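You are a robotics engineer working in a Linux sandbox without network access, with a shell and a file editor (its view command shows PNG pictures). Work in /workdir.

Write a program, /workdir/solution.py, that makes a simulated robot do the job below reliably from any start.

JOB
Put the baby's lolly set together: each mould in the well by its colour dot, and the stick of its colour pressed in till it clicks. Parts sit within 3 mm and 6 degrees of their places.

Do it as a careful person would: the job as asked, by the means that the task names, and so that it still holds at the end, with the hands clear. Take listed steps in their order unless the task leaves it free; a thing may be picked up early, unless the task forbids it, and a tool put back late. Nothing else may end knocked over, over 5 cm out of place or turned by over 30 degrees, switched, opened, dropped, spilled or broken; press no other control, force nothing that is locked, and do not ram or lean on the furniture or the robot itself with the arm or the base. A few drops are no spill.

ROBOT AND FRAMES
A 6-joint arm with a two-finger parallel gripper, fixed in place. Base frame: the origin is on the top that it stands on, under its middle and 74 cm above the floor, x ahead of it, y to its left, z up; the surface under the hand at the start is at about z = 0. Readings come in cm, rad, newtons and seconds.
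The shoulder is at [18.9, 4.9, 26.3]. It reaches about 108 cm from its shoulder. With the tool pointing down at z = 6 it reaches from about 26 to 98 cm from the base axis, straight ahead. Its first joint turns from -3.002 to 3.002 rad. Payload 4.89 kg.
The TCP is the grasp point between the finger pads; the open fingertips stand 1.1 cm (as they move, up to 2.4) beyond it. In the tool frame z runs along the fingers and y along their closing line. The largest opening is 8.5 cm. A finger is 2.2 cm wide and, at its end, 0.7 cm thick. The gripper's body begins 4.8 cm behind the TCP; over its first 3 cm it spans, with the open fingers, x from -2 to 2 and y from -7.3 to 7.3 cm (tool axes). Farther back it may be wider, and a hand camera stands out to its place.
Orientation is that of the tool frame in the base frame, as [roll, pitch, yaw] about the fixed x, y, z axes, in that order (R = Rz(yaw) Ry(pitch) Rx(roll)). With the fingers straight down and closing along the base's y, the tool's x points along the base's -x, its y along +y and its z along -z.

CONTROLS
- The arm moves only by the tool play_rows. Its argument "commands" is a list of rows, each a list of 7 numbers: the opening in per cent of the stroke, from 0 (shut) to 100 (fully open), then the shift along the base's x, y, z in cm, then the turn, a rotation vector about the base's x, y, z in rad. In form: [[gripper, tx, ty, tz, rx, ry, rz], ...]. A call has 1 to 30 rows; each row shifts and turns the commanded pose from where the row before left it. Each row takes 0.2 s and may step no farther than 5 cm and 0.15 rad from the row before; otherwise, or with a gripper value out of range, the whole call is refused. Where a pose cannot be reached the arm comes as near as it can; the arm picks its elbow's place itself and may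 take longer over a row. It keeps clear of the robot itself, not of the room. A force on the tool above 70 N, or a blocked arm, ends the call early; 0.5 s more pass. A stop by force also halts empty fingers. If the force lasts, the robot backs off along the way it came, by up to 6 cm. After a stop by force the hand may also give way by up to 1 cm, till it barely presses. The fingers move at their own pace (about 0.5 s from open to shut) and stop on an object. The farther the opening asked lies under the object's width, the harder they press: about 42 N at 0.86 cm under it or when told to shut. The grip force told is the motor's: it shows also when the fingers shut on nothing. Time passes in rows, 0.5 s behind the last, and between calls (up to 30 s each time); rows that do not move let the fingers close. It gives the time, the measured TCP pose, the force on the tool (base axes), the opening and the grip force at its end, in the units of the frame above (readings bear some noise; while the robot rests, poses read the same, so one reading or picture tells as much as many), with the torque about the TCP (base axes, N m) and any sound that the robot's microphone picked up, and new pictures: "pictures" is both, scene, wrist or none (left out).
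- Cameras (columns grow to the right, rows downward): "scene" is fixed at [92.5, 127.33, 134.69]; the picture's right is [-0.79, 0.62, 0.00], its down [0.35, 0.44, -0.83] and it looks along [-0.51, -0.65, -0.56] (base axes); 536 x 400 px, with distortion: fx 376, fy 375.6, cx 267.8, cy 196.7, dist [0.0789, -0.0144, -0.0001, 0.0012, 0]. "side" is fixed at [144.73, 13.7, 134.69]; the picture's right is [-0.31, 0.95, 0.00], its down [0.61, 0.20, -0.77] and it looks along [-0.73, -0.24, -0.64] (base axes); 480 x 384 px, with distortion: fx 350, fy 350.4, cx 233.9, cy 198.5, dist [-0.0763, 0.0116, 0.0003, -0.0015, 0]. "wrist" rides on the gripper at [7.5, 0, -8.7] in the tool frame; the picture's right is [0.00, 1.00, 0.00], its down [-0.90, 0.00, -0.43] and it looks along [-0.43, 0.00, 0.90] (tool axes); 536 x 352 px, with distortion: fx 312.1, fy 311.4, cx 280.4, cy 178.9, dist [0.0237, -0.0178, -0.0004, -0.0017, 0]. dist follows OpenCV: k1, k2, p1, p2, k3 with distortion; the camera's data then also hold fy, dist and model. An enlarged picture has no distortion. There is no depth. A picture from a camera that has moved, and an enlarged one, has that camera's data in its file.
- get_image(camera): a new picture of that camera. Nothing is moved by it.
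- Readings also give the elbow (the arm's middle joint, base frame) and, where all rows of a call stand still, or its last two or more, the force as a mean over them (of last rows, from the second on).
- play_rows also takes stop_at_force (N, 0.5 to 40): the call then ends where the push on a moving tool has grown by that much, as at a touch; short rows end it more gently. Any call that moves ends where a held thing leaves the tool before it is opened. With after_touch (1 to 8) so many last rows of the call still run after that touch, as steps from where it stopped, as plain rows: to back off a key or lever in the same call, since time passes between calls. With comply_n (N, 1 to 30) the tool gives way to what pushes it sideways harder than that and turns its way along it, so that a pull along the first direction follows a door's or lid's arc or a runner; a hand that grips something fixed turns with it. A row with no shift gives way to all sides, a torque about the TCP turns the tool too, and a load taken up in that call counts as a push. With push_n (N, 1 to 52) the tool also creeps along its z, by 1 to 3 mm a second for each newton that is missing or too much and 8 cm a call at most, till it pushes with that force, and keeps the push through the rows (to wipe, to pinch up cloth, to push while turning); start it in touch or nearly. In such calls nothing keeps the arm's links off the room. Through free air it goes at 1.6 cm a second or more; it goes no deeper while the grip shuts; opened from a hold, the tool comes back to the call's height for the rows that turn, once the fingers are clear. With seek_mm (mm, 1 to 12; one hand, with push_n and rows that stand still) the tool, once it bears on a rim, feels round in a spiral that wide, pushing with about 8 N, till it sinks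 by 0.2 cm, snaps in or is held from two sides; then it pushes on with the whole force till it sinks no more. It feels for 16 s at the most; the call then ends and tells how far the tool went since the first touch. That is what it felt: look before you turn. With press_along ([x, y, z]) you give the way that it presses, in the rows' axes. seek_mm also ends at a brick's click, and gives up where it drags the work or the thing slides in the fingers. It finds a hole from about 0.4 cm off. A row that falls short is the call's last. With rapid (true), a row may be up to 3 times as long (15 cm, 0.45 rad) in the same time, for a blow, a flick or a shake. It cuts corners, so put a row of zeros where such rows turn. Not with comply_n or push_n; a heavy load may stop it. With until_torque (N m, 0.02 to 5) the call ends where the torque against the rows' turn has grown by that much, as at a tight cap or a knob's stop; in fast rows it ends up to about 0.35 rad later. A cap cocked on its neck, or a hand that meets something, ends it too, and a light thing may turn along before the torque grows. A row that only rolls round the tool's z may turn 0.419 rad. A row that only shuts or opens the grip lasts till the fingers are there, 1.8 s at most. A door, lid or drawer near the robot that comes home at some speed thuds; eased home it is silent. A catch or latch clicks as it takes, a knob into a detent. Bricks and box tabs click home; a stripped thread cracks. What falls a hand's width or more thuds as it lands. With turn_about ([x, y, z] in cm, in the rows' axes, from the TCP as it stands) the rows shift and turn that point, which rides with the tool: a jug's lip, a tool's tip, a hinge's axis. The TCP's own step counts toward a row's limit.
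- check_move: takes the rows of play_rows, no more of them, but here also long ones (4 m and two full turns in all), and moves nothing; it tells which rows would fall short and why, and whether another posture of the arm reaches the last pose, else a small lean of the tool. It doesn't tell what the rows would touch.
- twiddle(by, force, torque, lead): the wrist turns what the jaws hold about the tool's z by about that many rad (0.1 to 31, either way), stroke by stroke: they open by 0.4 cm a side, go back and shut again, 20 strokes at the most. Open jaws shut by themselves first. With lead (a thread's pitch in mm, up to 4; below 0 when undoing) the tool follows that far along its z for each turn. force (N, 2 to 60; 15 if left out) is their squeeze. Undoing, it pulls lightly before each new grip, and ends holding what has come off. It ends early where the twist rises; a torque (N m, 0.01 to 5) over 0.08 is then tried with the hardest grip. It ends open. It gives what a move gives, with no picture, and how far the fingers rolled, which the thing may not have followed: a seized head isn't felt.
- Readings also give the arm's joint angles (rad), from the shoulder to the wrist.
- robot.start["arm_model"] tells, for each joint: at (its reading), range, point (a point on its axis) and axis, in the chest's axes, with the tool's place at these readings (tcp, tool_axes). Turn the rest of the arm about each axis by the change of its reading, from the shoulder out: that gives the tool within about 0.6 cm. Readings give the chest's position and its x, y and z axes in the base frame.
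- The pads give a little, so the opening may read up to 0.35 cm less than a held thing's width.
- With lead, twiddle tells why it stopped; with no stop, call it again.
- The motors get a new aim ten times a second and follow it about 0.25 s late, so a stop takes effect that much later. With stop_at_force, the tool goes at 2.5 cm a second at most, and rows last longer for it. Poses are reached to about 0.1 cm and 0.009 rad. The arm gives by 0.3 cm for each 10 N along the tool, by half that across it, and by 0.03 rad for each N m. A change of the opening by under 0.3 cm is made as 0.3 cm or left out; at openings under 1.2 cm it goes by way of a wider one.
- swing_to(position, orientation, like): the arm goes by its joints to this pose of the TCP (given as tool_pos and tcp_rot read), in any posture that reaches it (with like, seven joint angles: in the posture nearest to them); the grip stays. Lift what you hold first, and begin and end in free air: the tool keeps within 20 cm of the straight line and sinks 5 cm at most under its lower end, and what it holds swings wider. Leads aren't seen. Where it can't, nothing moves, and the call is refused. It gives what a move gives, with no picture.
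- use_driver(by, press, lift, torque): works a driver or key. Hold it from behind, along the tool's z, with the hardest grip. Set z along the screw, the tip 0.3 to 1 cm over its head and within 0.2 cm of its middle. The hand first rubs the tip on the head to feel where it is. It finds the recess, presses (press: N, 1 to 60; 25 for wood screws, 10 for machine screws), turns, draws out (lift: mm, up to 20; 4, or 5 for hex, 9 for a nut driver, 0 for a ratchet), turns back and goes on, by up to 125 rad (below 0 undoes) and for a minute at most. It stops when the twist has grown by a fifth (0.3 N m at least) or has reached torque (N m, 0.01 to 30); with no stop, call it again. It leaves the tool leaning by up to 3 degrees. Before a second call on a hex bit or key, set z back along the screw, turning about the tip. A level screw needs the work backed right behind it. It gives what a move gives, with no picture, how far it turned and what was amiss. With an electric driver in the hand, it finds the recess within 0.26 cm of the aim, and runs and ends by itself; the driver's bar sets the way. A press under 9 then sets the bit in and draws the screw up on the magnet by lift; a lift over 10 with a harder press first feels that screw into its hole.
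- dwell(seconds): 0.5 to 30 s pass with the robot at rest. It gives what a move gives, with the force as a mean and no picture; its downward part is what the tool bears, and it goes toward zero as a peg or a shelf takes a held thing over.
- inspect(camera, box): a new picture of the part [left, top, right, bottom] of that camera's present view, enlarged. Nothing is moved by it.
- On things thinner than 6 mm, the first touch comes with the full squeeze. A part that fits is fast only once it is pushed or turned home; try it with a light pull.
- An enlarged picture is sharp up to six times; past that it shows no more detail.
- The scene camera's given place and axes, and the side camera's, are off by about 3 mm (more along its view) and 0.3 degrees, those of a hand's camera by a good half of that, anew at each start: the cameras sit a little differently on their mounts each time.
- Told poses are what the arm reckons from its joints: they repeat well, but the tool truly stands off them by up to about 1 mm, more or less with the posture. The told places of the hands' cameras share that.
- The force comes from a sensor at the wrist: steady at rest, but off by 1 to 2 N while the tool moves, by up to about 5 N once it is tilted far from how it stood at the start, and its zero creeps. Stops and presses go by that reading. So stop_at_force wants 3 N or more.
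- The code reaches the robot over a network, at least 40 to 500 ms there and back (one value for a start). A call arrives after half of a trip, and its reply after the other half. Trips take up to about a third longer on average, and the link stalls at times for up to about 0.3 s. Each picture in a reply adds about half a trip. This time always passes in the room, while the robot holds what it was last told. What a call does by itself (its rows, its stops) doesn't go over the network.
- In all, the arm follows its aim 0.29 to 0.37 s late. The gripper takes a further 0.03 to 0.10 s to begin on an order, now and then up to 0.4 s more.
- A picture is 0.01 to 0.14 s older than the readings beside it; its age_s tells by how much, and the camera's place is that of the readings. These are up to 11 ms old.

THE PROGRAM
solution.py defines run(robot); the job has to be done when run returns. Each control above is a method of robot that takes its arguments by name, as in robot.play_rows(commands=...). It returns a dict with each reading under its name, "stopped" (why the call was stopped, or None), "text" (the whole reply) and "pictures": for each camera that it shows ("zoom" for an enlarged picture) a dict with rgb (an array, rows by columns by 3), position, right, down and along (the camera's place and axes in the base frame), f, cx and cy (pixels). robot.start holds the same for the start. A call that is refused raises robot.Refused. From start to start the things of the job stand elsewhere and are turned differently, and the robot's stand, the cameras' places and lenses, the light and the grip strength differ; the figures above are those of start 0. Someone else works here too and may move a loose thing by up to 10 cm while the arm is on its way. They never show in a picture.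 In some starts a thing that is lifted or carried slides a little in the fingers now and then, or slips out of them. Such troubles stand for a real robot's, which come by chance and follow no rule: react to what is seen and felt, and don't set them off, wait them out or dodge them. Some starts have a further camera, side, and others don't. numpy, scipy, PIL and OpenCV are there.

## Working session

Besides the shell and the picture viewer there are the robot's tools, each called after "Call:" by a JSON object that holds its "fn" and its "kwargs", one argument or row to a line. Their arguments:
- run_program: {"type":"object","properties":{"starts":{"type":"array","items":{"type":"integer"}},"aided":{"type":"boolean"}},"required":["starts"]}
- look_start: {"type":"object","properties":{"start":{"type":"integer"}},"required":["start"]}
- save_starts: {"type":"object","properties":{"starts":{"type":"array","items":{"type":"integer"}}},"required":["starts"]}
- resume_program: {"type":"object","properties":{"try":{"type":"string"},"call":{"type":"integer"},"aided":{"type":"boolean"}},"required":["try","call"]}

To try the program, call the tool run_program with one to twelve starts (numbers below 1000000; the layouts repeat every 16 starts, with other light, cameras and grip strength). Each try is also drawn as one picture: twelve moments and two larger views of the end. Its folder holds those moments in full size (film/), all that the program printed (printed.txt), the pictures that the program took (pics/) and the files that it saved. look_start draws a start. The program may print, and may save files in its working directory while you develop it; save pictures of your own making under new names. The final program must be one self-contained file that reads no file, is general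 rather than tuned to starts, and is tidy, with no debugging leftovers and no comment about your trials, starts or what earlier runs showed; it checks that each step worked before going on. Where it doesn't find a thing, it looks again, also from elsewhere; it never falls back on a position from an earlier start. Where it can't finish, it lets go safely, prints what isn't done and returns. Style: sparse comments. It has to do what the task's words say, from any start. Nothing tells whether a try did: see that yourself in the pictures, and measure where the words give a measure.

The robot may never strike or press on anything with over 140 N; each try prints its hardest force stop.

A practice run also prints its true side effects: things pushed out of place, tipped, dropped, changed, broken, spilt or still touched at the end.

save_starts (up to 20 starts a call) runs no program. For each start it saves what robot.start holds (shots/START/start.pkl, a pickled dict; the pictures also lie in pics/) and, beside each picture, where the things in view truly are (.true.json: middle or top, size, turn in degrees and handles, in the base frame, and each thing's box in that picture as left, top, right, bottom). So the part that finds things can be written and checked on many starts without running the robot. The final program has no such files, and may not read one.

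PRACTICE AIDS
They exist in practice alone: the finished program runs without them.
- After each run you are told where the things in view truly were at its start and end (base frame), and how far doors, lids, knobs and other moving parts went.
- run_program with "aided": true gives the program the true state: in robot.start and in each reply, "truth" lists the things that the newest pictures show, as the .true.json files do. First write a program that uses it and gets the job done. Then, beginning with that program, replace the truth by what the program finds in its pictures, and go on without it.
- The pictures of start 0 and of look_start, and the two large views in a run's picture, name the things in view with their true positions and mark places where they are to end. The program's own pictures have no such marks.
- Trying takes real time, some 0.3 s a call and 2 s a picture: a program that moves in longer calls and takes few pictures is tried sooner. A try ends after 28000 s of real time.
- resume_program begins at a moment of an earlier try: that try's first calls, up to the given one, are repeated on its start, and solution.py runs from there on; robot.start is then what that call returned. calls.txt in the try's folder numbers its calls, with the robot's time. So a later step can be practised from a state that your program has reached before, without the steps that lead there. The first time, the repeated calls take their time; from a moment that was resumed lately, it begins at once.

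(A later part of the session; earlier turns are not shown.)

```bash
cd /workdir; cat -n src/b_arm.py src/c_find.py
```

```text
     1	
     2	
     3	FIRST_AXIS = np.array([6.0, 0.0])
     4	WRIST = 24.2
     5	WRIST_OFFSET = 13.4
     6	WRIST_JOINT = [np.vstack([oval(5, 5, z, 12) for z in (-18, 5)])]
     7	FLIP = np.diag([1.0, -1.0, -1.0])
     8	
     9	
    10	def attitude(bearing, lean):
    11	    """Tool axes with the camera towards a bearing and the wrist leaning that way."""
    12	    return turn('z', bearing) @ turn('y', lean) @ FLIP
    13	
    14	
    15	def shifted(frame, by):
    16	    return pose(by) @ frame
    17	
    18	
    19	def backed(tool, by):
    20	    return tool @ pose([0, 0, -by])
    21	
    22	
    23	def wrist_of(tool):
    24	    return backed(tool, WRIST)[:2, 3] - FIRST_AXIS
    25	
    26	
    27	def drawn_in(tool, by):
    28	    return shifted(tool, np.r_[-by * wrist_of(tool) / np.linalg.norm(wrist_of(tool)), 0])
    29	
    30	
    31	def winding(tool):
    32	    """The first joint's angle, and the camera's bearing from it; the last joint's stops lie about 0 and 2 pi."""
    33	    wrist = wrist_of(tool)
    34	    first = heading(wrist) - np.arcsin(min(1, WRIST_OFFSET / np.linalg.norm(wrist)))
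    35	    return first, (heading(tool[:3, 1]) + np.pi / 2 - first) % (2 * np.pi)
    36	
    37	
    38	def wrist_joint(tool):
    39	    """The frame of the joint at the forearm's end, with z along its axis."""
    40	    axis = turn('z', winding(tool)[0])[:, 1]
    41	    link = np.cross(tool[:3, 2], axis)
    42	    link /= np.linalg.norm(link)
    43	    return pose(backed(tool, WRIST)[:3, 3] - 10 * link, np.c_[link, np.cross(axis, link), axis])
    44	
    45	
    46	def sampled(curve, step, swing):
    47	    """Poses along a curve, without its start, no farther apart than step and swing."""
    48	    count = 1
    49	    for _ in range(12):
    50	        poses = [curve(share) for share in np.linspace(0, 1, count + 1)]
    51	        gaps = np.array([difference(a, b) for a, b in zip(poses, poses[1:])])
    52	        excess = max(np.linalg.norm(gaps[:, :3], axis=1).max() / step, np.linalg.norm(gaps[:, 3:], axis=1).max() / swing)
    53	        middle = np.abs(difference(poses[0], curve(0.5))[3:]).sum() if count == 1 else 0
    54	        if excess <= 1 and middle < 1:
    55	            return poses[1:]
    56	        count = max(count + 1, int(np.ceil(count * excess)))
    57	    raise Trouble('no smooth way')
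    58	
    59	
    60	def line(start, end, step=4.0, swing=0.13):
    61	    gap = difference(start, end)
    62	    return sampled(lambda share: pose(start[:3, 3] + share * gap[:3],
    63	                                      Rotation.from_rotvec(share * gap[3:]).as_matrix() @ start[:3, :3]), step, swing)
    64	
    65	
    66	def sweep(start, end, step=4.0, swing=0.13):
    67	    """Like line, but turning the way that the last joint allows, with the wrist kept off the robot's body."""
    68	    first, last = sum(winding(start)), sum(winding(end))
    69	    upright = turn('z', -first) @ start[:3, :3]
    70	    lean = Rotation.from_matrix(turn('z', -last) @ end[:3, :3] @ upright.T).as_rotvec()
    71	    radii = [min(36, np.linalg.norm(wrist_of(tool))) for tool in (start, end)]
    72	
    73	    def curve(share):
    74	        tool = pose(start[:3, 3] + share * (end[:3, 3] - start[:3, 3]),
    75	                    turn('z', first + share * (last - first)) @ Rotation.from_rotvec(share * lean).as_matrix() @ upright)
    76	        wrist = wrist_of(tool)
    77	        least = np.interp(share, [0, 0.3, 0.7, 1], [radii[0], 36, 36, radii[1]])
    78	        return shifted(tool, np.r_[wrist * max(0, least / np.linalg.norm(wrist) - 1), 0])
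    79	
    80	    return sampled(curve, step, swing)
    81	
    82	
    83	def hand_shape(width):
    84	    y, z = width / 2, fingertip(width)
    85	    link = np.vstack([block((-1.4, 1.4), (y, y + 2), (z - 3.6,)), block((-2, 2), (y, 6.4 + y / 4), (-6.2, -8.5))])
    86	    camera = np.vstack([block((6.3, 10), (-1.5, 1.5), (-11.8, -8.1)), block((3.5,), (-1, 1), (-14, -11))])
    87	    return finger_shape(width)[:2] + [link, link * [1, -1, 1], camera, block((-2, 2), (-4, 4), (-7.8, -4.8)),
    88	                                      np.vstack([oval(4, 4, -7.8, 12), oval(4.3, 4.3, -19, 12)]),
    89	                                      np.vstack([oval(6, 6, -19, 12), oval(6, 6, -31, 12)])]
    90	
    91	
    92	def solids(shape, frame=np.eye(4)):
    93	    return [(points, ConvexHull(points).equations) for points in (carry(frame, piece) for piece in shape)]
    94	
    95	
    96	def beyond(points, faces):
    97	    return (points @ faces[:, :3].T + faces[:, 3]).min(0).max()
    98	
    99	
   100	def clearance(hand, tools, obstacles, enough=4.0):
   101	    """The least gap between the hand or the wrist, in any of these poses of the tool, and the obstacles."""
   102	    least = enough
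   103	    for shape, frames in ((hand, tools), (WRIST_JOINT, map(wrist_joint, tools))):
   104	        pieces, whole = solids(shape), np.vstack(shape)
   105	        for frame in frames:
   106	            placed, inverse = carry(frame, whole), np.linalg.inv(frame)
   107	            for points, faces in obstacles:
   108	                if beyond(placed, faces) < least:
   109	                    local = carry(inverse, points)
   110	                    least = min(least, *(max(beyond(local, own), beyond(carry(frame, piece), faces)) for piece, own in pieces))
   111	    return least
   112	
   113	
   114	class Arm:
   115	    def __init__(self, robot):
   116	        self.robot = robot
   117	        self.state = robot.start
   118	        self.aim = self.tool
   119	        self.opening = min(STROKE, self.width)
   120	        self.heard = ''
   121	
   122	    @property
   123	    def tool(self):
   124	        return pose(self.state['tool_pos'], Rotation.from_euler('xyz', self.state['tcp_rot']).as_matrix())
   125	
   126	    @property
   127	    def width(self):
   128	        return float(self.state['grip_width'])
   129	
   130	    @property
   131	    def force(self):
   132	        return np.array(self.state['contact_force'], float)
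   133	
   134	    def rows(self, poses):
   135	        poses = [pose(frame[:3, 3].round(2), frame[:3, :3]) for frame in [self.aim] + poses]
   136	        return [[100 * self.opening / STROKE, *difference(a, b).tolist()] for a, b in zip(poses, poses[1:])]
   137	
   138	    def reaches(self, poses):
   139	        try:
   140	            return 'every row is in reach' in self.robot.check_move(commands=self.rows(poses))['text']
   141	        except self.robot.Refused:
   142	            return False
   143	
   144	    def follow(self, poses, **options):
   145	        """Play a path; false if the arm was stopped or fell short on the way."""
   146	        for k in range(0, len(poses), 30):
   147	            self.state = self.robot.play_rows(commands=self.rows(poses[k:k + 30]), **options)
   148	            self.heard += self.state['text'].partition('heard:')[2].partition('\n')[0]
   149	            self.aim = poses[k:k + 30][-1]
   150	            lag = np.linalg.norm(difference(self.aim, self.tool)[:3])
   151	            if self.state['stopped'] or lag > 0.45 + 0.04 * np.linalg.norm(self.force):
   152	                self.aim = self.tool
   153	                return False
   154	        return True
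   155	
   156	    def slide(self, goal, step=4.0, **options):
   157	        return self.follow(line(self.aim, goal, step), **options)
   158	
   159	    def grip(self, opening):
   160	        self.opening = float(opening)
   161	        self.follow([self.aim] * 3)
   162	
   163	    def clasp(self, width, squeeze):
   164	        """Shut on a thing of this width, and tighten while the hold is weak."""
   165	        self.grip(width - squeeze)
   166	        while self.state['grasp_force'] < 12 and self.width > width - 0.25 and self.opening > width - 0.8:
   167	            self.grip(self.opening - 0.31)
   168	
   169	    def settle(self):
   170	        """In free air, draw the reckoned aim towards where the tool stands."""
   171	        gap = difference(self.aim, self.tool) * 0.3
   172	        self.aim = pose(self.aim[:3, 3] + gap[:3], Rotation.from_rotvec(gap[3:]).as_matrix() @ self.aim[:3, :3])
   173	
   174	
   175	def row_frame(spots, slots):
   176	    """The stand's frame through its dots: origin at the middle one, x along the row."""
   177	    steps = PITCH * np.array([slots[colour] for colour, _ in spots], float)
   178	    points = np.array([point for _, point in spots])
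   179	    axes = turn('z', heading((steps - steps.mean()) @ points))
   180	    frame = pose(points.mean(0) - steps.mean() * axes[:, 0], axes)
   181	    return frame, np.linalg.norm(points - carry(frame, np.outer(steps, [1, 0, 0])), axis=1).max()
   182	
   183	
   184	def well_contrast(views, frame):
   185	    """How much darker it is where a stand in this frame has its wells than between them."""
   186	    points = carry(frame, [[k * PITCH / 2, -DOT_OFFSET, 0] for k in range(-4, 5)])
   187	    steps = []
   188	    for view in views:
   189	        light = view.lookup(np.where(view.fingers, np.nan, view.rgb.min(2)), view.project(points), np.nan)
   190	        steps.extend(np.diff(light) * [1, -1, 1, -1, 1, -1, 1, -1])
   191	    return np.nansum(steps)
   192	
   193	
   194	def find_stand(views):
   195	    """The stand's frame, with y from the wells to the dots, and each colour's place along the row."""
   196	    spots = [spot for view in views for spot in dots_in(view)]
   197	    for (one, p), (other, q) in itertools.combinations(spots, 2):
   198	        if one == other or abs(np.linalg.norm(q - p) - PITCH) > 0.4:
   199	            continue
   200	        slots, row = {}, []
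   201	        for colour, point in spots:
   202	            k = round((point - p) @ (q - p) / np.sum((q - p) ** 2))
   203	            if abs(k) <= 4 and np.linalg.norm(point - p - k * (q - p)) < 0.5 + 0.3 * abs(k):
   204	                slots[colour] = k
   205	                row.append((colour, point))
   206	        middle = min(slots.values()) + 2
   207	        if sorted(k - middle for k in slots.values()) == [-2, -1, 0, 1, 2]:
   208	            ways = [{colour: sign * (k - middle) for colour, k in slots.items()} for sign in (1, -1)]
   209	            slots = max(ways, key=lambda way: well_contrast(views, row_frame(row, way)[0]))
   210	            frame, error = row_frame(row, slots)
   211	            if error < 0.8:
   212	                return frame, slots
   213	    return None
   214	
   215	
   216	def stand_dots(spots, stand, slots, within):
   217	    return [(colour, point) for colour, point in spots
   218	            if np.linalg.norm(point - carry(stand, [slots[colour] * PITCH, 0, 0])) < within]
   219	
   220	
   221	def find_row(views, slots, tolerance):
   222	    """The stand's frame from any three or more of its dots, or None."""
   223	    spots = [spot for view in views for spot in dots_in(view)]
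   224	    rows = [stand_dots(spots, row_frame(pair, slots)[0], slots, 3 * tolerance)
   225	            for pair in itertools.combinations(spots, 2) if pair[0][0] != pair[1][0]]
   226	    for row in sorted(rows, key=len, reverse=True):
   227	        if len(dict(row)) > 2 and row_frame(row, slots)[1] < tolerance:
   228	            return row_frame(row, slots)[0]
   229	    return None
   230	
   231	
   232	def calibrate(views, stand, slots):
   233	    """The camera's true seat on the hand, from the dots as several views show them; also what error is left."""
   234	    seen = [(view, np.array([slots[colour] for colour, _ in spots]), view.project([point for _, point in spots]))
   235	            for view in views for spots in [stand_dots(dots_in(view), stand, slots, 1.0)] if spots]
   236	
   237	    def errors(x):
   238	        along = PITCH * np.array([np.cos(x[8]), np.sin(x[8])])
   239	        gaps = []
   240	        for view, steps, pixels in seen:
   241	            view.remount(x[:6])
   242	            gaps.append((view.on_level(pixels, STAND_TOP)[:, :2] - x[6:8] - np.outer(steps, along)).ravel())
   243	        return np.r_[x[:3] / 0.2, x[3:6] / 0.003, np.concatenate(gaps) / 0.05]
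   244	
   245	    result = least_squares(errors, np.r_[np.zeros(6), stand[:2, 3], heading(stand[:, 0])], loss='soft_l1')
   246	    return result.x[:6], 0.05 * np.abs(errors(result.x)[6:]).mean()
   247	
   248	
   249	def find_leaflet(views):
   250	    """The pose in which the leaflet's two faces lie on paper-white in all views."""
   251	    grid = np.stack(np.meshgrid(np.arange(-20, 130.0), np.arange(-110, 110.0), indexing='ij'), -1)
   252	    heights = np.linspace(1.5, LEAFLET_HEIGHT - 1, 7)
   253	    votes = np.zeros((len(heights), *grid.shape[:2]))
   254	    for view in views:
   255	        light = cv2.morphologyEx(view.rgb.min(2), cv2.MORPH_CLOSE, np.ones((13, 13), np.uint8))
   256	        pale = light > 1.35 * np.percentile(light[view.fingers == 0], 35)
   257	        vote = np.where(view.fingers, 0, np.where(pale, 1, -3))
   258	        for layer, z in zip(votes, heights):
   259	            points = np.c_[grid.reshape(-1, 2), np.full(layer.size, z)]
   260	            layer += view.lookup(vote, view.project(points), 0).reshape(layer.shape)
   261	    best = Fit(None, 0)
   262	    for yaw in np.radians(np.arange(0, 180, 3)):
   263	        total = 0
   264	        for layer, z in zip(votes, heights):
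   265	            half = LEAFLET_DEPTH / 2 * (1 - z / LEAFLET_HEIGHT)
   266	            outline = block(np.linspace(-0.48, 0.48, 21) * LEAFLET_LENGTH, (-half, half), (0,)) @ turn('z', yaw).T
   267	            kernel = np.zeros((51, 51))
   268	            np.add.at(kernel, tuple(np.round(outline[:, :2]).astype(int).T + 25), 1)
   269	            total = total + cv2.filter2D(layer, -1, kernel, borderType=cv2.BORDER_CONSTANT)
   270	        if total.max() > best.score:
   271	            best = Fit(pose(np.r_[grid.reshape(-1, 2)[total.argmax()], 0], turn('z', yaw)), total.max())
   272	    return best
   273	
   274	
   275	Rest = namedtuple('Rest', 'shape pose bulk')
   276	Find = namedtuple('Find', 'shape pose score')
   277	
   278	# How a part may rest, and where the middle of what shows of it then is, in its own frame.
   279	RESTS = {'mould': [Rest(MOULD, pose([0, 0, MOULD_HEIGHT + TRAY_FLOOR / 2]), [0, 0, -3]),
   280	                   Rest(MOULD, pose([0, 0, MOULD_HEIGHT + STAND_TOP]), [0, 0, -3]),
   281	                   Rest(MOULD, pose([0, 0, 1.45], turn('y', 1.54)), [0, 0, -3]),
   282	                   Rest(MOULD, pose([0, 0, 1.37 + STAND_TOP], turn('y', 1.54)), [0, 0, -3]),
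   283	                   Rest(MOULD, pose([0, 0, 2.1], turn('x', 1.52)), [0, 0, -3])],
   284	         'stick': [Rest(STICK_TOP, pose([0, 0, RACK_TOP]), [0, 0, 1]),
   285	                   Rest(STICK, pose([0, 0, 1.75], turn('y', 1.9)), [0, 0, 0.3]),
   286	                   Rest(STICK, pose([0, 0, 1.75 + STAND_TOP], turn('y', 1.9)), [0, 0, 0.3]),
   287	                   Rest(STICK, pose([0, 0, 1.75], turn('y', 1.22)), [0, 0, 0.3])]}
   288	
   289	
   290	def find_parts(views, colour, rests, known=()):
   291	    """Places where the views agree on a part of this colour, the likeliest first."""
   292	    finds = []
   293	    for rest in rests:
   294	        level = carry(rest.pose, rest.bulk)[2]
   295	        tried = []
   296	        for view, blob in ((view, blob) for view in views for blob in view.blobs(colour)):
   297	            spot = view.on_level(blob.mean(0), level)
   298	            size = cv2.contourArea(blob) * (((spot - view.place) @ view.axes[:, 2]) / view.f) ** 2
   299	            if not 4 < size < 50 or any(np.linalg.norm(spot - other) < 1.2 for other in tried):
   300	                continue
   301	            showing = [v for v in views if v.shows(spot)]
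   302	            hits = [v.lookup(grow(v.maps[colour], round(v.f / np.linalg.norm(spot - v.place))), v.project([spot]), 0)[0] > 0
   303	                    for v in showing]
   304	            if not showing or np.mean(hits) < 0.6:
   305	                continue
   306	            tried.append(spot)
   307	            fits = []
   308	            for yaw in np.radians(range(0, 180, 60) if tilt(rest.pose) < 0.1 else range(0, 360, 40)):
   309	                start = pose([0, 0, 0], turn('z', yaw)) @ rest.pose
   310	                start = shifted(start, spot - carry(start, rest.bulk))
   311	                fits.append(measure(showing, colour, rest.shape, start, ON_LEVEL, known))
   312	            best = max(fits, key=lambda result: result.score)
   313	            if len(rests) > 1 and best.score > 0.25:
   314	                best = refit(showing, colour, rest.shape, best.pose, known)
   315	            finds.append(Find(rest.shape, best.pose, best.score))
   316	    return sorted(finds, key=lambda find: -find.score)
```

```bash
cd /workdir; cat -n src/d_job.py | sed -n 1,290p
```

```text
     1	
     2	
     3	SAFE = 12.5
     4	SURVEY_HEIGHT = 42
     5	FLIPS = (np.eye(4), pose([0, 0, 0], turn('z', np.pi)))
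     6	LEANS = np.radians((-105, -90, -70, -62, -55, -45, -35, -25, -12, 0, 12, 25, 32, 40, 48, 55, 62, 70, 90, 105))
     7	ENGAGED = 2.8
     8	PRESS_LIMIT = 35
     9	
    10	# hold: height of the pads' grip; widths: across the faces and across the edges; lean: the best slant of the hand
    11	Kind = namedtuple('Kind', 'body seated depth hold widths squeeze lean')
    12	KINDS = {'mould': Kind(MOULD, MOULD_TOP, MOULD_HEIGHT, -0.75, (2.7, 4.0), 0.3, 0.0),
    13	         'stick': Kind(STICK, LOLLY, BLADE, 2.3, (1.2, 2.6), 0.9, 0.44)}
    14	Grasp = namedtuple('Grasp', 'tool width')
    15	
    16	
    17	class Part:
    18	    def __init__(self, colour, name):
    19	        self.colour, self.name, self.kind = colour, name, KINDS[name]
    20	        self.pose = self.shape = self.rested = self.last_seen = None
    21	        self.done = self.clicked = False
    22	
    23	    def __str__(self):
    24	        return f'{self.colour} {self.name}'
    25	
    26	    @property
    27	    def seated(self):
    28	        return self.pose is not None and self.shape is self.kind.seated
    29	
    30	
    31	def misfit(frame, place):
    32	    """How far a part is shifted and turned from a place; half a turn makes no difference."""
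    33	    gaps = [difference(place @ flip, frame) for flip in FLIPS]
    34	    return np.linalg.norm(gaps[0][:3]), min(np.linalg.norm(gap[3:]) for gap in gaps)
    35	
    36	
    37	def upright(frame):
    38	    return tilt(frame) < 0.5
    39	
    40	
    41	def lowest(shape, frame):
    42	    return carry(frame, np.vstack(shape))[:, 2].min()
    43	
    44	
    45	def viewpoint(point, bearing, lean, distance):
    46	    """The tool pose from which the camera sees a point a little above the fingers."""
    47	    axes = attitude(bearing, lean)
    48	    sight = axes @ [-np.sin(CAMERA_TILT - 0.15), 0, np.cos(CAMERA_TILT - 0.15)]
    49	    return pose(point - distance * sight - axes @ CAMERA, axes)
    50	
    51	
    52	def plausible(tool):
    53	    return np.linalg.norm(wrist_of(tool)) > 24 and 0.1 < winding(tool)[1] < 2 * np.pi - 0.1
    54	
    55	
    56	class Job:
    57	    def __init__(self, robot):
    58	        self.robot = robot
    59	        self.arm = Arm(robot)
    60	        self.mount = np.zeros(6)
    61	        self.stand = self.slots = None
    62	        self.leaflet, self.holes = [], []
    63	        self.parts = [Part(colour, name) for colour in COLOURS for name in KINDS]
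    64	        self.held = self.grip = self.errand = None
    65	
    66	    # What is known
    67	
    68	    def note(self, part, shape, frame):
    69	        part.shape, part.pose, part.rested, part.last_seen = shape, frame, frame, frame[:3, 3]
    70	        if shape is STICK_TOP and abs(frame[2, 3] - RACK_TOP) < 0.4 and tilt(frame) < 0.05:
    71	            self.holes = [hole for hole in self.holes if misfit(hole, frame)[0] > 3] + [frame]
    72	
    73	    def place(self, part):
    74	        return self.stand @ pose([self.slots[part.colour] * PITCH, -DOT_OFFSET, SEAT - STAND_TOP])
    75	
    76	    def within(self, part, frame, shift, angle):
    77	        return bool(np.all(np.less(misfit(frame, self.place(part)), (shift, angle))))
    78	
    79	    def twin(self, part):
    80	        return next(other for other in self.parts if other.colour == part.colour and other is not part)
    81	
    82	    def lookalikes(self, part, shape=None):
    83	        """Known things of the part's colour, given the shape that it shows."""
    84	        twin = self.twin(part)
    85	        things = [(DOT, self.stand @ pose([self.slots[part.colour] * PITCH, 0, 0]))]
    86	        if shape is part.kind.seated or twin.seated:
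    87	            things.append((WELL, self.place(part)))
    88	        if twin.pose is not None and not (shape is part.kind.seated and twin.seated):
    89	            things.append((twin.shape, twin.pose))
    90	        return things
    91	
    92	    def obstacles(self, part):
    93	        things = [(TABLE, np.eye(4)), (STAND, self.stand)] + [(RACK, hole) for hole in self.holes]
    94	        things += [(other.shape, other.pose) for other in self.parts if other is not part and other.pose is not None]
    95	        return [solid for thing in things for solid in solids(*thing)]
    96	
    97	    def outline(self):
    98	        load = [carry(self.grip, piece) for piece in self.held.kind.body] if self.held else []
    99	        return hand_shape(max(self.arm.opening, self.arm.width)) + load
   100	
   101	    # Moving
   102	
   103	    def raised(self, tool, level):
   104	        return shifted(tool, UP * max(0, level - lowest(self.outline(), tool)))
   105	
   106	    def route(self, start, goal, level, *pace):
   107	        up, over = self.raised(start, level), self.raised(goal, level)
   108	        return line(start, up, *pace) + sweep(up, over, *pace) + line(over, goal, *pace)
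   109	
   110	    def attains(self, poses, level=SAFE):
   111	        return self.arm.reaches(self.route(self.arm.aim, poses[0], level, 12, 0.45) + poses[1:])
   112	
   113	    def way(self, goal, room=0.5):
   114	        """A path above the parts and clear of the leaflet, or None."""
   115	        start, outline = self.arm.aim, self.outline()
   116	        if not plausible(goal) or clearance(outline, [goal], self.leaflet) < room:
   117	            return None
   118	        wanted = min(3.0, clearance(outline, [start, goal], self.leaflet) - 0.3)
   119	        for level in (SAFE, SAFE + 6, SAFE + 12, LEAFLET_HEIGHT + 4):
   120	            path = self.route(start, goal, level)
   121	            if clearance(outline, path, self.leaflet) >= wanted and self.attains([goal], level):
   122	                return path
   123	        return None
   124	
   125	    def go(self, goal, room=0.5):
   126	        """Move to a pose if there is a way to it."""
   127	        path = self.way(goal, room)
   128	        if path:
   129	            self.must(self.arm.follow(path))
   130	            self.arm.settle()
   131	        return bool(path)
   132	
   133	    def travel(self, *goals):
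   134	        if not any(self.go(goal) for goal in goals):
   135	            raise Trouble('there is no way to there')
   136	
   137	    def must(self, arrived):
   138	        self.feel()
   139	        if not arrived:
   140	            raise Trouble('the arm was stopped')
   141	
   142	    def feel(self):
   143	        if self.held and self.arm.state['grasp_force'] < 1.5:
   144	            part, self.held = self.held, None
   145	            part.last_seen = self.arm.tool[:3, 3]
   146	            raise Trouble(f'the {part} slipped out')
   147	
   148	    def withdraw(self):
   149	        if not self.held:
   150	            self.arm.slide(backed(self.arm.aim, np.clip(SAFE - self.arm.aim[2, 3], 0, 5)), 1.5)
   151	        self.arm.slide(self.raised(self.arm.aim, SAFE), 1.5)
   152	
   153	    # Looking
   154	
   155	    def look(self):
   156	        picture = self.robot.get_image(camera='wrist')['pictures']['wrist']
   157	        return View(picture, self.arm.tool, self.arm.width, self.mount)
   158	
   159	    def look_from(self, goals):
   160	        return [self.look() for goal in goals if self.go(goal, 3)]
   161	
   162	    def overviews(self, azimuths, radius=53):
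   163	        return self.look_from(pose(np.r_[FIRST_AXIS + radius * np.array([np.cos(azimuth), np.sin(azimuth)]), SURVEY_HEIGHT],
   164	                                   attitude(azimuth + np.pi / 2, -CAMERA_TILT)) for azimuth in np.radians(azimuths))
   165	
   166	    def survey(self):
   167	        self.must(self.arm.slide(shifted(self.arm.aim, UP * max(0, SURVEY_HEIGHT - self.arm.aim[2, 3]))))
   168	        self.arm.opening = 1.5
   169	        views = []
   170	        for azimuths, radius in (((-80, -60, -40, -20, 0, 20), 53), ((40, 60, 80), 53), ((30, 0, -30, -60, -95), 42)):
   171	            views += self.overviews(azimuths, radius)
   172	            found = find_stand(views)
   173	            if found:
   174	                self.stand, self.slots = found
   175	                self.sort_out(self.parts, lambda part: find_parts(views, part.colour, RESTS[part.name][:1]))
   176	                if all(part.pose is not None for part in self.parts):
   177	                    break
   178	        if not found:
   179	            raise Trouble('the stand is not in sight')
   180	        leaflet = find_leaflet(views)
   181	        if leaflet.score > 60:
   182	            self.leaflet = solids(LEAFLET, leaflet.pose)
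   183	        self.parts.sort(key=lambda part: -self.slots[part.colour])
   184	        return views
   185	
   186	    def sort_out(self, parts, finds_of):
   187	        """Give each spot to the part whose shape fits it best."""
   188	        for part in parts:
   189	            part.pose = None
   190	        finds = [(find, part) for part in parts for find in finds_of(part) if find.score > 0.66]
   191	        for find, part in sorted(finds, key=lambda pair: -pair[0].score):
   192	            twin = self.twin(part)
   193	            apart = twin.pose is None or misfit(find.pose, twin.pose)[0] > 3.5
   194	            if part.pose is None and (apart or find.shape is part.kind.seated):
   195	                self.note(part, find.shape, find.pose)
   196	
   197	    def calibrate(self, views):
   198	        front = heading(self.stand[:, 1])
   199	        stations = ((0, -0.44, 34), (1.3, -0.3, 30), (0, 0.35, 26), (-1.2, -0.2, 30), (0, -0.2, 21))
   200	        views = views + self.look_from(viewpoint(self.stand[:3, 3], front + side, lean, distance)
   201	                                       for side, lean, distance in stations)
   202	        mount, error = calibrate(views, self.stand, self.slots)
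   203	        views[-1].remount(mount)
   204	        if error > 0.05 or not self.track_stand(views[-1:]):
   205	            raise Trouble('the views of the stand disagree')
   206	        self.mount = mount
   207	
   208	    def track_stand(self, views, tolerance=0.12):
   209	        frame = find_row(views, self.slots, tolerance)
   210	        if frame is None:
   211	            return False
   212	        for part in self.parts:
   213	            if part.seated:
   214	                self.note(part, part.shape, frame @ np.linalg.inv(self.stand) @ part.pose)
   215	        self.stand = frame
   216	        return True
   217	
   218	    def see_stand(self, slot):
   219	        """A view that shows the dots about a place in the row."""
   220	        stations = [(0, -0.1), (0, -0.4), (0.8, -0.3), (-0.8, -0.3), (np.pi, -0.2)]
   221	        for attempt in range(4):
   222	            before = self.stand
   223	            middle, front = carry(before, [np.clip(slot, -1, 1) * PITCH, 0, 0]), heading(before[:, 1])
   224	            self.travel(*(self.raised(viewpoint(middle, front + side, lean, 23), SAFE) for side, lean in stations[attempt // 2:]))
   225	            view = self.look()
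   226	            if not self.track_stand([view]):
   227	                self.track_stand(self.overviews((-60, -35, -10, 15), 46) if attempt == 2 else self.around(middle), 0.4)
   228	            elif misfit(self.stand, before)[0] < 2:
   229	                return view
   230	        raise Trouble('the dots are not in sight')
   231	
   232	    def finds(self, part, views):
   233	        """Where the views may show a part, be it loose or in its well."""
   234	        shape = part.kind.seated
   235	        finds = find_parts(views, part.colour, RESTS[part.name], self.lookalikes(part))
   236	        if part.name == 'mould' or self.twin(part).seated:
   237	            finds.append(Find(shape, *refit(views, part.colour, shape, self.place(part), self.lookalikes(part, shape))))
   238	        return finds
   239	
   240	    def gone(self, part, views):
   241	        """Whether the views show where a part was, and not its colour there."""
   242	        patches = [view.maps[part.colour][view.draw(part.shape, part.pose) > Sighting(view, part.colour).cover] for view in views]
   243	        return max((np.mean(patch > 0) for patch in patches if len(patch) > 60), default=1) < 0.25
   244	
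   245	    def around(self, spot):
   246	        outward = heading(spot[:2] - FIRST_AXIS)
   247	        return self.look_from(viewpoint(spot * [1, 1, 0], outward + side, lean, 36)
   248	                              for side, lean in ((0.6, 0.1), (2.0, 0.1), (3.2, -0.25), (4.6, 0.1)))
   249	
   250	    def seek(self, part):
   251	        """Look round where a part was last seen, then all over; others that have moved are found anew with it."""
   252	        self.arm.opening = 1.5
   253	        for near in (True, False):
   254	            if near and part.last_seen is not None:
   255	                views = self.around(part.last_seen)
   256	            else:
   257	                views = self.overviews((-85, -65, -45, -25, -5, 15, 35), 46 if near else 56)
   258	            lost = [other for other in self.parts if other.pose is None or not other.seated and self.gone(other, views)]
   259	            self.sort_out(lost, lambda other: self.finds(other, views))
   260	            if part.pose is not None:
   261	                return
   262	        part.last_seen = None
   263	        raise Trouble(f'the {part} is not in sight')
   264	
   265	    def refit(self, part, view):
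   266	        return refit([view], part.colour, part.shape, part.pose, self.lookalikes(part, part.shape))
   267	
   268	    def remeasure(self, part, view):
   269	        """Fit a resting part anew; how far it is from where it was thought to be."""
   270	        result = self.refit(part, view)
   271	        if result.score < 0.7:
   272	            part.pose = None
   273	            raise Trouble(f'the {part} is not where it was')
   274	        shift, angle = misfit(result.pose, part.pose)
   275	        self.note(part, part.shape, result.pose)
   276	        return shift + 2 * angle
   277	
   278	    def take_stock(self):
   279	        """Measure the stand and the held part anew, as that may have slid in the fingers."""
   280	        view = self.look()
   281	        self.track_stand([view])
   282	        part, before = self.held, view.tool @ self.grip
   283	        result = measure_held(view, part.colour, part.kind.body, before, self.lookalikes(part))
   284	        shift, angle = misfit(result.pose, before)
   285	        if result.score > 0.75 and (shift > 0.2 or angle > 0.035):
   286	            self.grip = np.linalg.inv(view.tool) @ result.pose
   287	
   288	    def inspect(self, part, view):
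   289	        """Make sure that a part is home, from a second viewpoint if the first leaves doubt."""
   290	        result = self.refit(part, view)
```

```bash
cd /workdir; cat -n src/d_job.py | sed -n 290,560p
```

```text
   290	        result = self.refit(part, view)
   291	        if result.score < 0.7 or not self.within(part, result.pose, 0.3, 0.1):
   292	            part.done = False
   293	            self.remeasure(part, self.see_stand(self.slots[part.colour]))
   294	            if not self.within(part, part.pose, 0.3, 0.1):
   295	                raise Trouble(f'the {part} is not in its place')
   296	        part.done = True
   297	
   298	    # Errands: the sites to which a part may be taken
   299	
   300	    def vacant(self, part, frames, radius):
   301	        others = [other.pose[:2, 3] for other in self.parts if other is not part and other.pose is not None]
   302	        return [frame for frame in frames if all(np.linalg.norm(frame[:2, 3] - other) > radius for other in others)]
   303	
   304	    def bare_table(self, part):
   305	        return self.vacant(part, [self.stand @ pose([x, 11, -STAND_TOP]) for x in (0, 8, -8)], 8)
   306	
   307	    def homes(self, part):
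   308	        return [self.place(part) @ flip for flip in FLIPS]
   309	
   310	    def stopovers(self, part):
   311	        """Upright, for a new grasp: a stick in the rack, a mould on the table."""
   312	        sites = self.vacant(part, self.holes, 3)
   313	        if part.name == 'mould':
   314	            sites = [spot @ pose(UP * MOULD_HEIGHT, turn('z', yaw)) for spot in self.bare_table(part) for yaw in (0, np.pi / 2)]
   315	        return [site @ flip for site in sites for flip in FLIPS]
   316	
   317	    def turnings(self, part):
   318	        """Lying as it does, but in the open and with its top away from the robot."""
   319	        axes = turn('z', -heading(part.rested[:3, 2])) @ part.rested[:3, :3]
   320	        rise = -UP * lowest(part.kind.body, pose([0, 0, 0], axes))
   321	        return [pose(spot[:3, 3] + rise, turn('z', heading(spot[:2, 3] - FIRST_AXIS)) @ axes) for spot in self.bare_table(part)]
   322	
   323	    def landing(self, part, grip, width, sites):
   324	        """The index of the handiest site at which the hand has room to set a part down, or None."""
   325	        hand, obstacles, options = hand_shape(width + 0.7), self.obstacles(part), []
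   326	        for index, site in enumerate(sites):
   327	            tool = site @ np.linalg.inv(grip)
   328	            poses = [shifted(tool, UP * z) for z in (10, 4, 0)]
   329	            swept = poses + [backed(tool, 7)]
   330	            if plausible(tool) and clearance(hand, swept, obstacles) > 0.05 and clearance(hand, swept, self.leaflet) > 1.5:
   331	                options.append((-tool[:3, 0] @ self.stand[:3, 1], index, poses + [shifted(tool, -0.7 * UP)]))
   332	        for spare, (_, index, poses) in itertools.product((1.5, 0), sorted(options)):
   333	            if self.attains([drawn_in(frame, spare) for frame in poses]):
   334	                return index
   335	        return None
   336	
   337	    # Taking up
   338	
   339	    def grasps(self, part):
   340	        """Ways to take a part, the handiest first."""
   341	        kind, options = part.kind, []
   342	        for quarter, lean, aside in itertools.product(range(4), LEANS, (0, 0.5, -0.5)):
   343	            edgewise = quarter % 2 == 0
   344	            width = kind.widths[edgewise]
   345	            tool = part.pose @ pose(UP * kind.hold, attitude(quarter * np.pi / 2, lean)) @ pose([aside, 0, -PAD - abs(aside)])
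   346	            lift = max(0, lowest(kind.body, part.pose) + 0.3 - lowest(finger_shape(width)[:2], tool))
   347	            tool, slant = shifted(tool, UP * lift), np.arccos(-tool[2, 2])
   348	            if slant > 1.05 or abs(tool[2, 1]) > 0.4 or not plausible(tool):
   349	                continue
   350	            room = clearance(hand_shape(4), [tool, backed(tool, 10)], self.leaflet, 5)
   351	            # The camera sees a held stick's blade only where the hand leans its way.
   352	            cost = abs(lean - kind.lean) + 0.6 * (lean < kind.lean - 0.05 and kind.lean > 0) + 0.7 * edgewise + 2 * abs(aside)
   353	            cost += lift + max(0, slant - 0.7) + 0.15 * (5 - room) + 0.05 * abs(winding(tool)[1] - np.pi)
   354	            if room > 1:
   355	                options.append((cost, Grasp(np.linalg.inv(part.pose) @ tool, width)))
   356	        return [grasp for _, grasp in sorted(options, key=lambda option: option[0])]
   357	
   358	    def open_for(self, poses, width, obstacles):
   359	        """Open the fingers as far as there is room for them in these poses; false if there is none."""
   360	        for opening in (width + 1.6, width + 0.9):
   361	            if clearance(hand_shape(opening), poses, obstacles) > 0.1:
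   362	                # Reach is checked with the fingers as they stand.
   363	                if abs(self.arm.width - opening) > 0.15:
   364	                    self.arm.grip(opening)
   365	                if self.attains([drawn_in(frame, 0.2) for frame in poses[::2]]):
   366	                    return True
   367	        return False
   368	
   369	    def approach(self, part):
   370	        """Go before a part for the handiest grasp that has room at both ends of the carry."""
   371	        obstacles = self.obstacles(part)
   372	        errands = (self.homes, self.stopovers) if upright(part.pose) else (self.stopovers, self.homes, self.turnings)
   373	        for errand, grasp in itertools.product(errands, self.grasps(part)):
   374	            tool = part.pose @ grasp.tool
   375	            poses = [backed(tool, back) for back in (10, 7, 4.5, 2, 0)] + [shifted(tool, UP * z) for z in (4, 8, 12)]
   376	            if (self.open_for(poses, grasp.width, obstacles)
   377	                    and self.landing(part, np.linalg.inv(grasp.tool), grasp.width, errand(part)) is not None and self.go(poses[0])):
   378	                self.errand = errand
   379	                return grasp
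   380	        raise Trouble(f'there is no room to grasp the {part}')
   381	
   382	    def pick(self, part):
   383	        arm = self.arm
   384	        for _ in range(3):
   385	            grasp = self.approach(part)
   386	            if self.remeasure(part, self.look()) < 1.2:
   387	                break
   388	        for back, allowed in ((4.5, 0.8), (0, 0.6)):
   389	            self.must(arm.slide(backed(part.pose @ grasp.tool, back), 0.5, stop_at_force=5))
   390	            arm.settle()
   391	            if self.remeasure(part, self.look()) > allowed:
   392	                raise Trouble(f'the {part} has moved')
   393	        self.must(arm.slide(part.pose @ grasp.tool))
   394	        arm.clasp(grasp.width, part.kind.squeeze)
   395	        if abs(arm.width - grasp.width) > 0.25:
   396	            arm.grip(max(arm.width, grasp.width) + 0.9)
   397	            raise Trouble(f'the fingers missed the {part}')
   398	        self.held, self.grip, part.pose = part, np.linalg.inv(grasp.tool), None
   399	
   400	    # Setting down
   401	
   402	    def release(self):
   403	        self.feel()
   404	        self.arm.grip(self.arm.width + 0.7)
   405	        self.held.last_seen, self.held = self.arm.tool[:3, 3], None
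   406	        self.must(self.arm.slide(backed(self.arm.aim, 7), 1.5))
   407	
   408	    def lower(self):
   409	        """Set the held part down on what is below it."""
   410	        depth = lowest(self.outline(), self.arm.aim) + 0.3
   411	        self.arm.slide(shifted(self.arm.aim, -UP * depth), 0.4, stop_at_force=4)
   412	        self.release()
   413	
   414	    def hover(self, part, errand):
   415	        """Bring the held part over a site; gives the tool's pose as a function of the part's height above it."""
   416	        def above(height):
   417	            return shifted(errand(part)[index] @ np.linalg.inv(self.grip), UP * height)
   418	
   419	        for _ in range(3):
   420	            index = self.landing(part, self.grip, self.arm.width, errand(part))
   421	            if index is None:
   422	                raise Trouble(f'there is no room to set the {part} down')
   423	            self.travel(self.raised(above(0), SAFE))
   424	            self.take_stock()
   425	            shift, angle = misfit(self.raised(above(0), SAFE), self.arm.aim)
   426	            if shift + part.kind.depth * angle < 1:
   427	                break
   428	        return above
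   429	
   430	    def park(self, part, errand):
   431	        tool = self.hover(part, errand)(0)
   432	        site = tool @ self.grip
   433	        self.must(self.arm.slide(self.raised(tool, SAFE)))
   434	        self.lower()
   435	        self.note(part, STICK_TOP if part.name == 'stick' and upright(site) else part.kind.body, site)
   436	
   437	    def seat(self, part, above):
   438	        arm = self.arm
   439	        self.must(arm.slide(above(4.2), 0.5, stop_at_force=4))
   440	        self.take_stock()
   441	        self.must(arm.slide(above(3.8), 0.4, stop_at_force=4))
   442	        arm.slide(above(-0.6), 0.25, stop_at_force=4)
   443	        self.feel()
   444	        if arm.tool[2, 3] > above(0.8)[2, 3]:
   445	            raise Trouble('the mould did not go into its well')
   446	        self.release()
   447	        self.note(part, MOULD_TOP, self.place(part))
   448	
   449	    def press(self, part):
   450	        """Push the held stick down, step by step, till it clicks. Drawing it back would lift the mould."""
   451	        arm = self.arm
   452	        rest, push, moving, arm.heard = arm.force[2], 0, True, ''
   453	        height = (arm.aim @ self.grip)[2, 3] - SEAT
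   454	        while moving and not arm.heard and height > -2 and push < PRESS_LIMIT:
   455	            step = 0.45 if height > 0.7 and push < 12 else 0.2
   456	            height -= step
   457	            moving = arm.slide(shifted(arm.aim, -step * UP), 0.15)
   458	            push = arm.force[2] - rest
   459	        arm.slide(shifted(arm.aim, UP * max(0, arm.tool[2, 3] - arm.aim[2, 3])))
   460	        part.clicked |= 'snap' in arm.heard or 'click' in arm.heard
   461	        self.release()
   462	        self.note(part, LOLLY, self.place(part))
   463	        if not part.clicked:
   464	            raise Trouble('the stick did not click')
   465	
   466	    def deliver(self, part):
   467	        self.see_stand(self.slots[part.colour])
   468	        above = self.hover(part, self.homes)
   469	        if part.name == 'mould':
   470	            return self.seat(part, above)
   471	        self.must(self.arm.slide(above(BLADE + 1), 0.5, stop_at_force=4))
   472	        self.must(self.arm.slide(above(ENGAGED), 0.4, stop_at_force=4))
   473	        self.press(part)
   474	
   475	    # The job
   476	
   477	    def handle(self, part):
   478	        """Take a part home or, where the hand can't, one move nearer to it."""
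   479	        if not self.held:
   480	            if part.pose is None:
   481	                self.seek(part)
   482	            if part.seated and self.within(part, part.pose, 0.3, 0.1) and (part.name == 'mould' or part.clicked):
   483	                return self.inspect(part, self.look())
   484	            self.pick(part)
   485	        if part.shape is LOLLY:
   486	            self.press(part)
   487	        else:
   488	            self.must(self.arm.slide(self.raised(self.arm.aim, SAFE), 1.5))
   489	            if self.errand != self.homes:
   490	                return self.park(part, self.errand)
   491	            self.deliver(part)
   492	        self.inspect(part, self.look())
   493	
   494	    def attempt(self, topic, step, *arguments):
   495	        """Run a step; if it fails, say why and draw the hand clear."""
   496	        try:
   497	            step(*arguments)
   498	            return True
   499	        except (Trouble, self.robot.Refused) as trouble:
   500	            print(f'{topic}: {trouble}')
   501	            self.withdraw()
   502	            return False
   503	
   504	    def empty_hand(self, part):
   505	        if self.held:
   506	            self.attempt(part, self.park, part, self.stopovers)
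   507	        if self.held:
   508	            self.attempt(part, self.lower)
   509	
   510	    def fit_in(self, part):
   511	        setbacks = 0
   512	        for _ in range(12):
   513	            if part.done or setbacks == 6:
   514	                break
   515	            if not self.attempt(part, self.handle, part):
   516	                setbacks += 1
   517	                if setbacks == 3:
   518	                    self.empty_hand(part)
   519	                    part.pose = None
   520	        self.empty_hand(part)
   521	
   522	    def review(self):
   523	        view = self.see_stand(0)
   524	        for part in self.parts:
   525	            if part.done and (part.name == 'stick' or not self.twin(part).seated):
   526	                self.attempt(part, self.inspect, part, view)
   527	
   528	    def work(self):
   529	        if not any(self.attempt('survey', lambda: self.calibrate(self.survey())) for _ in range(3)):
   530	            return
   531	        for _ in range(3):
   532	            for part in self.parts:
   533	                if part.name == 'mould' or self.twin(part).done:
   534	                    self.fit_in(part)
   535	            self.attempt('review', self.review)
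   536	            if all(part.done for part in self.parts):
   537	                break
   538	        self.arm.slide(self.raised(self.arm.aim, LEAFLET_HEIGHT + 2))
   539	
   540	
   541	def run(robot):
   542	    job = Job(robot)
   543	    job.work()
   544	    left = [str(part) for part in job.parts if not part.done]
   545	    print('Not done: ' + ', '.join(left) if left else 'The lolly set is put together.')
```

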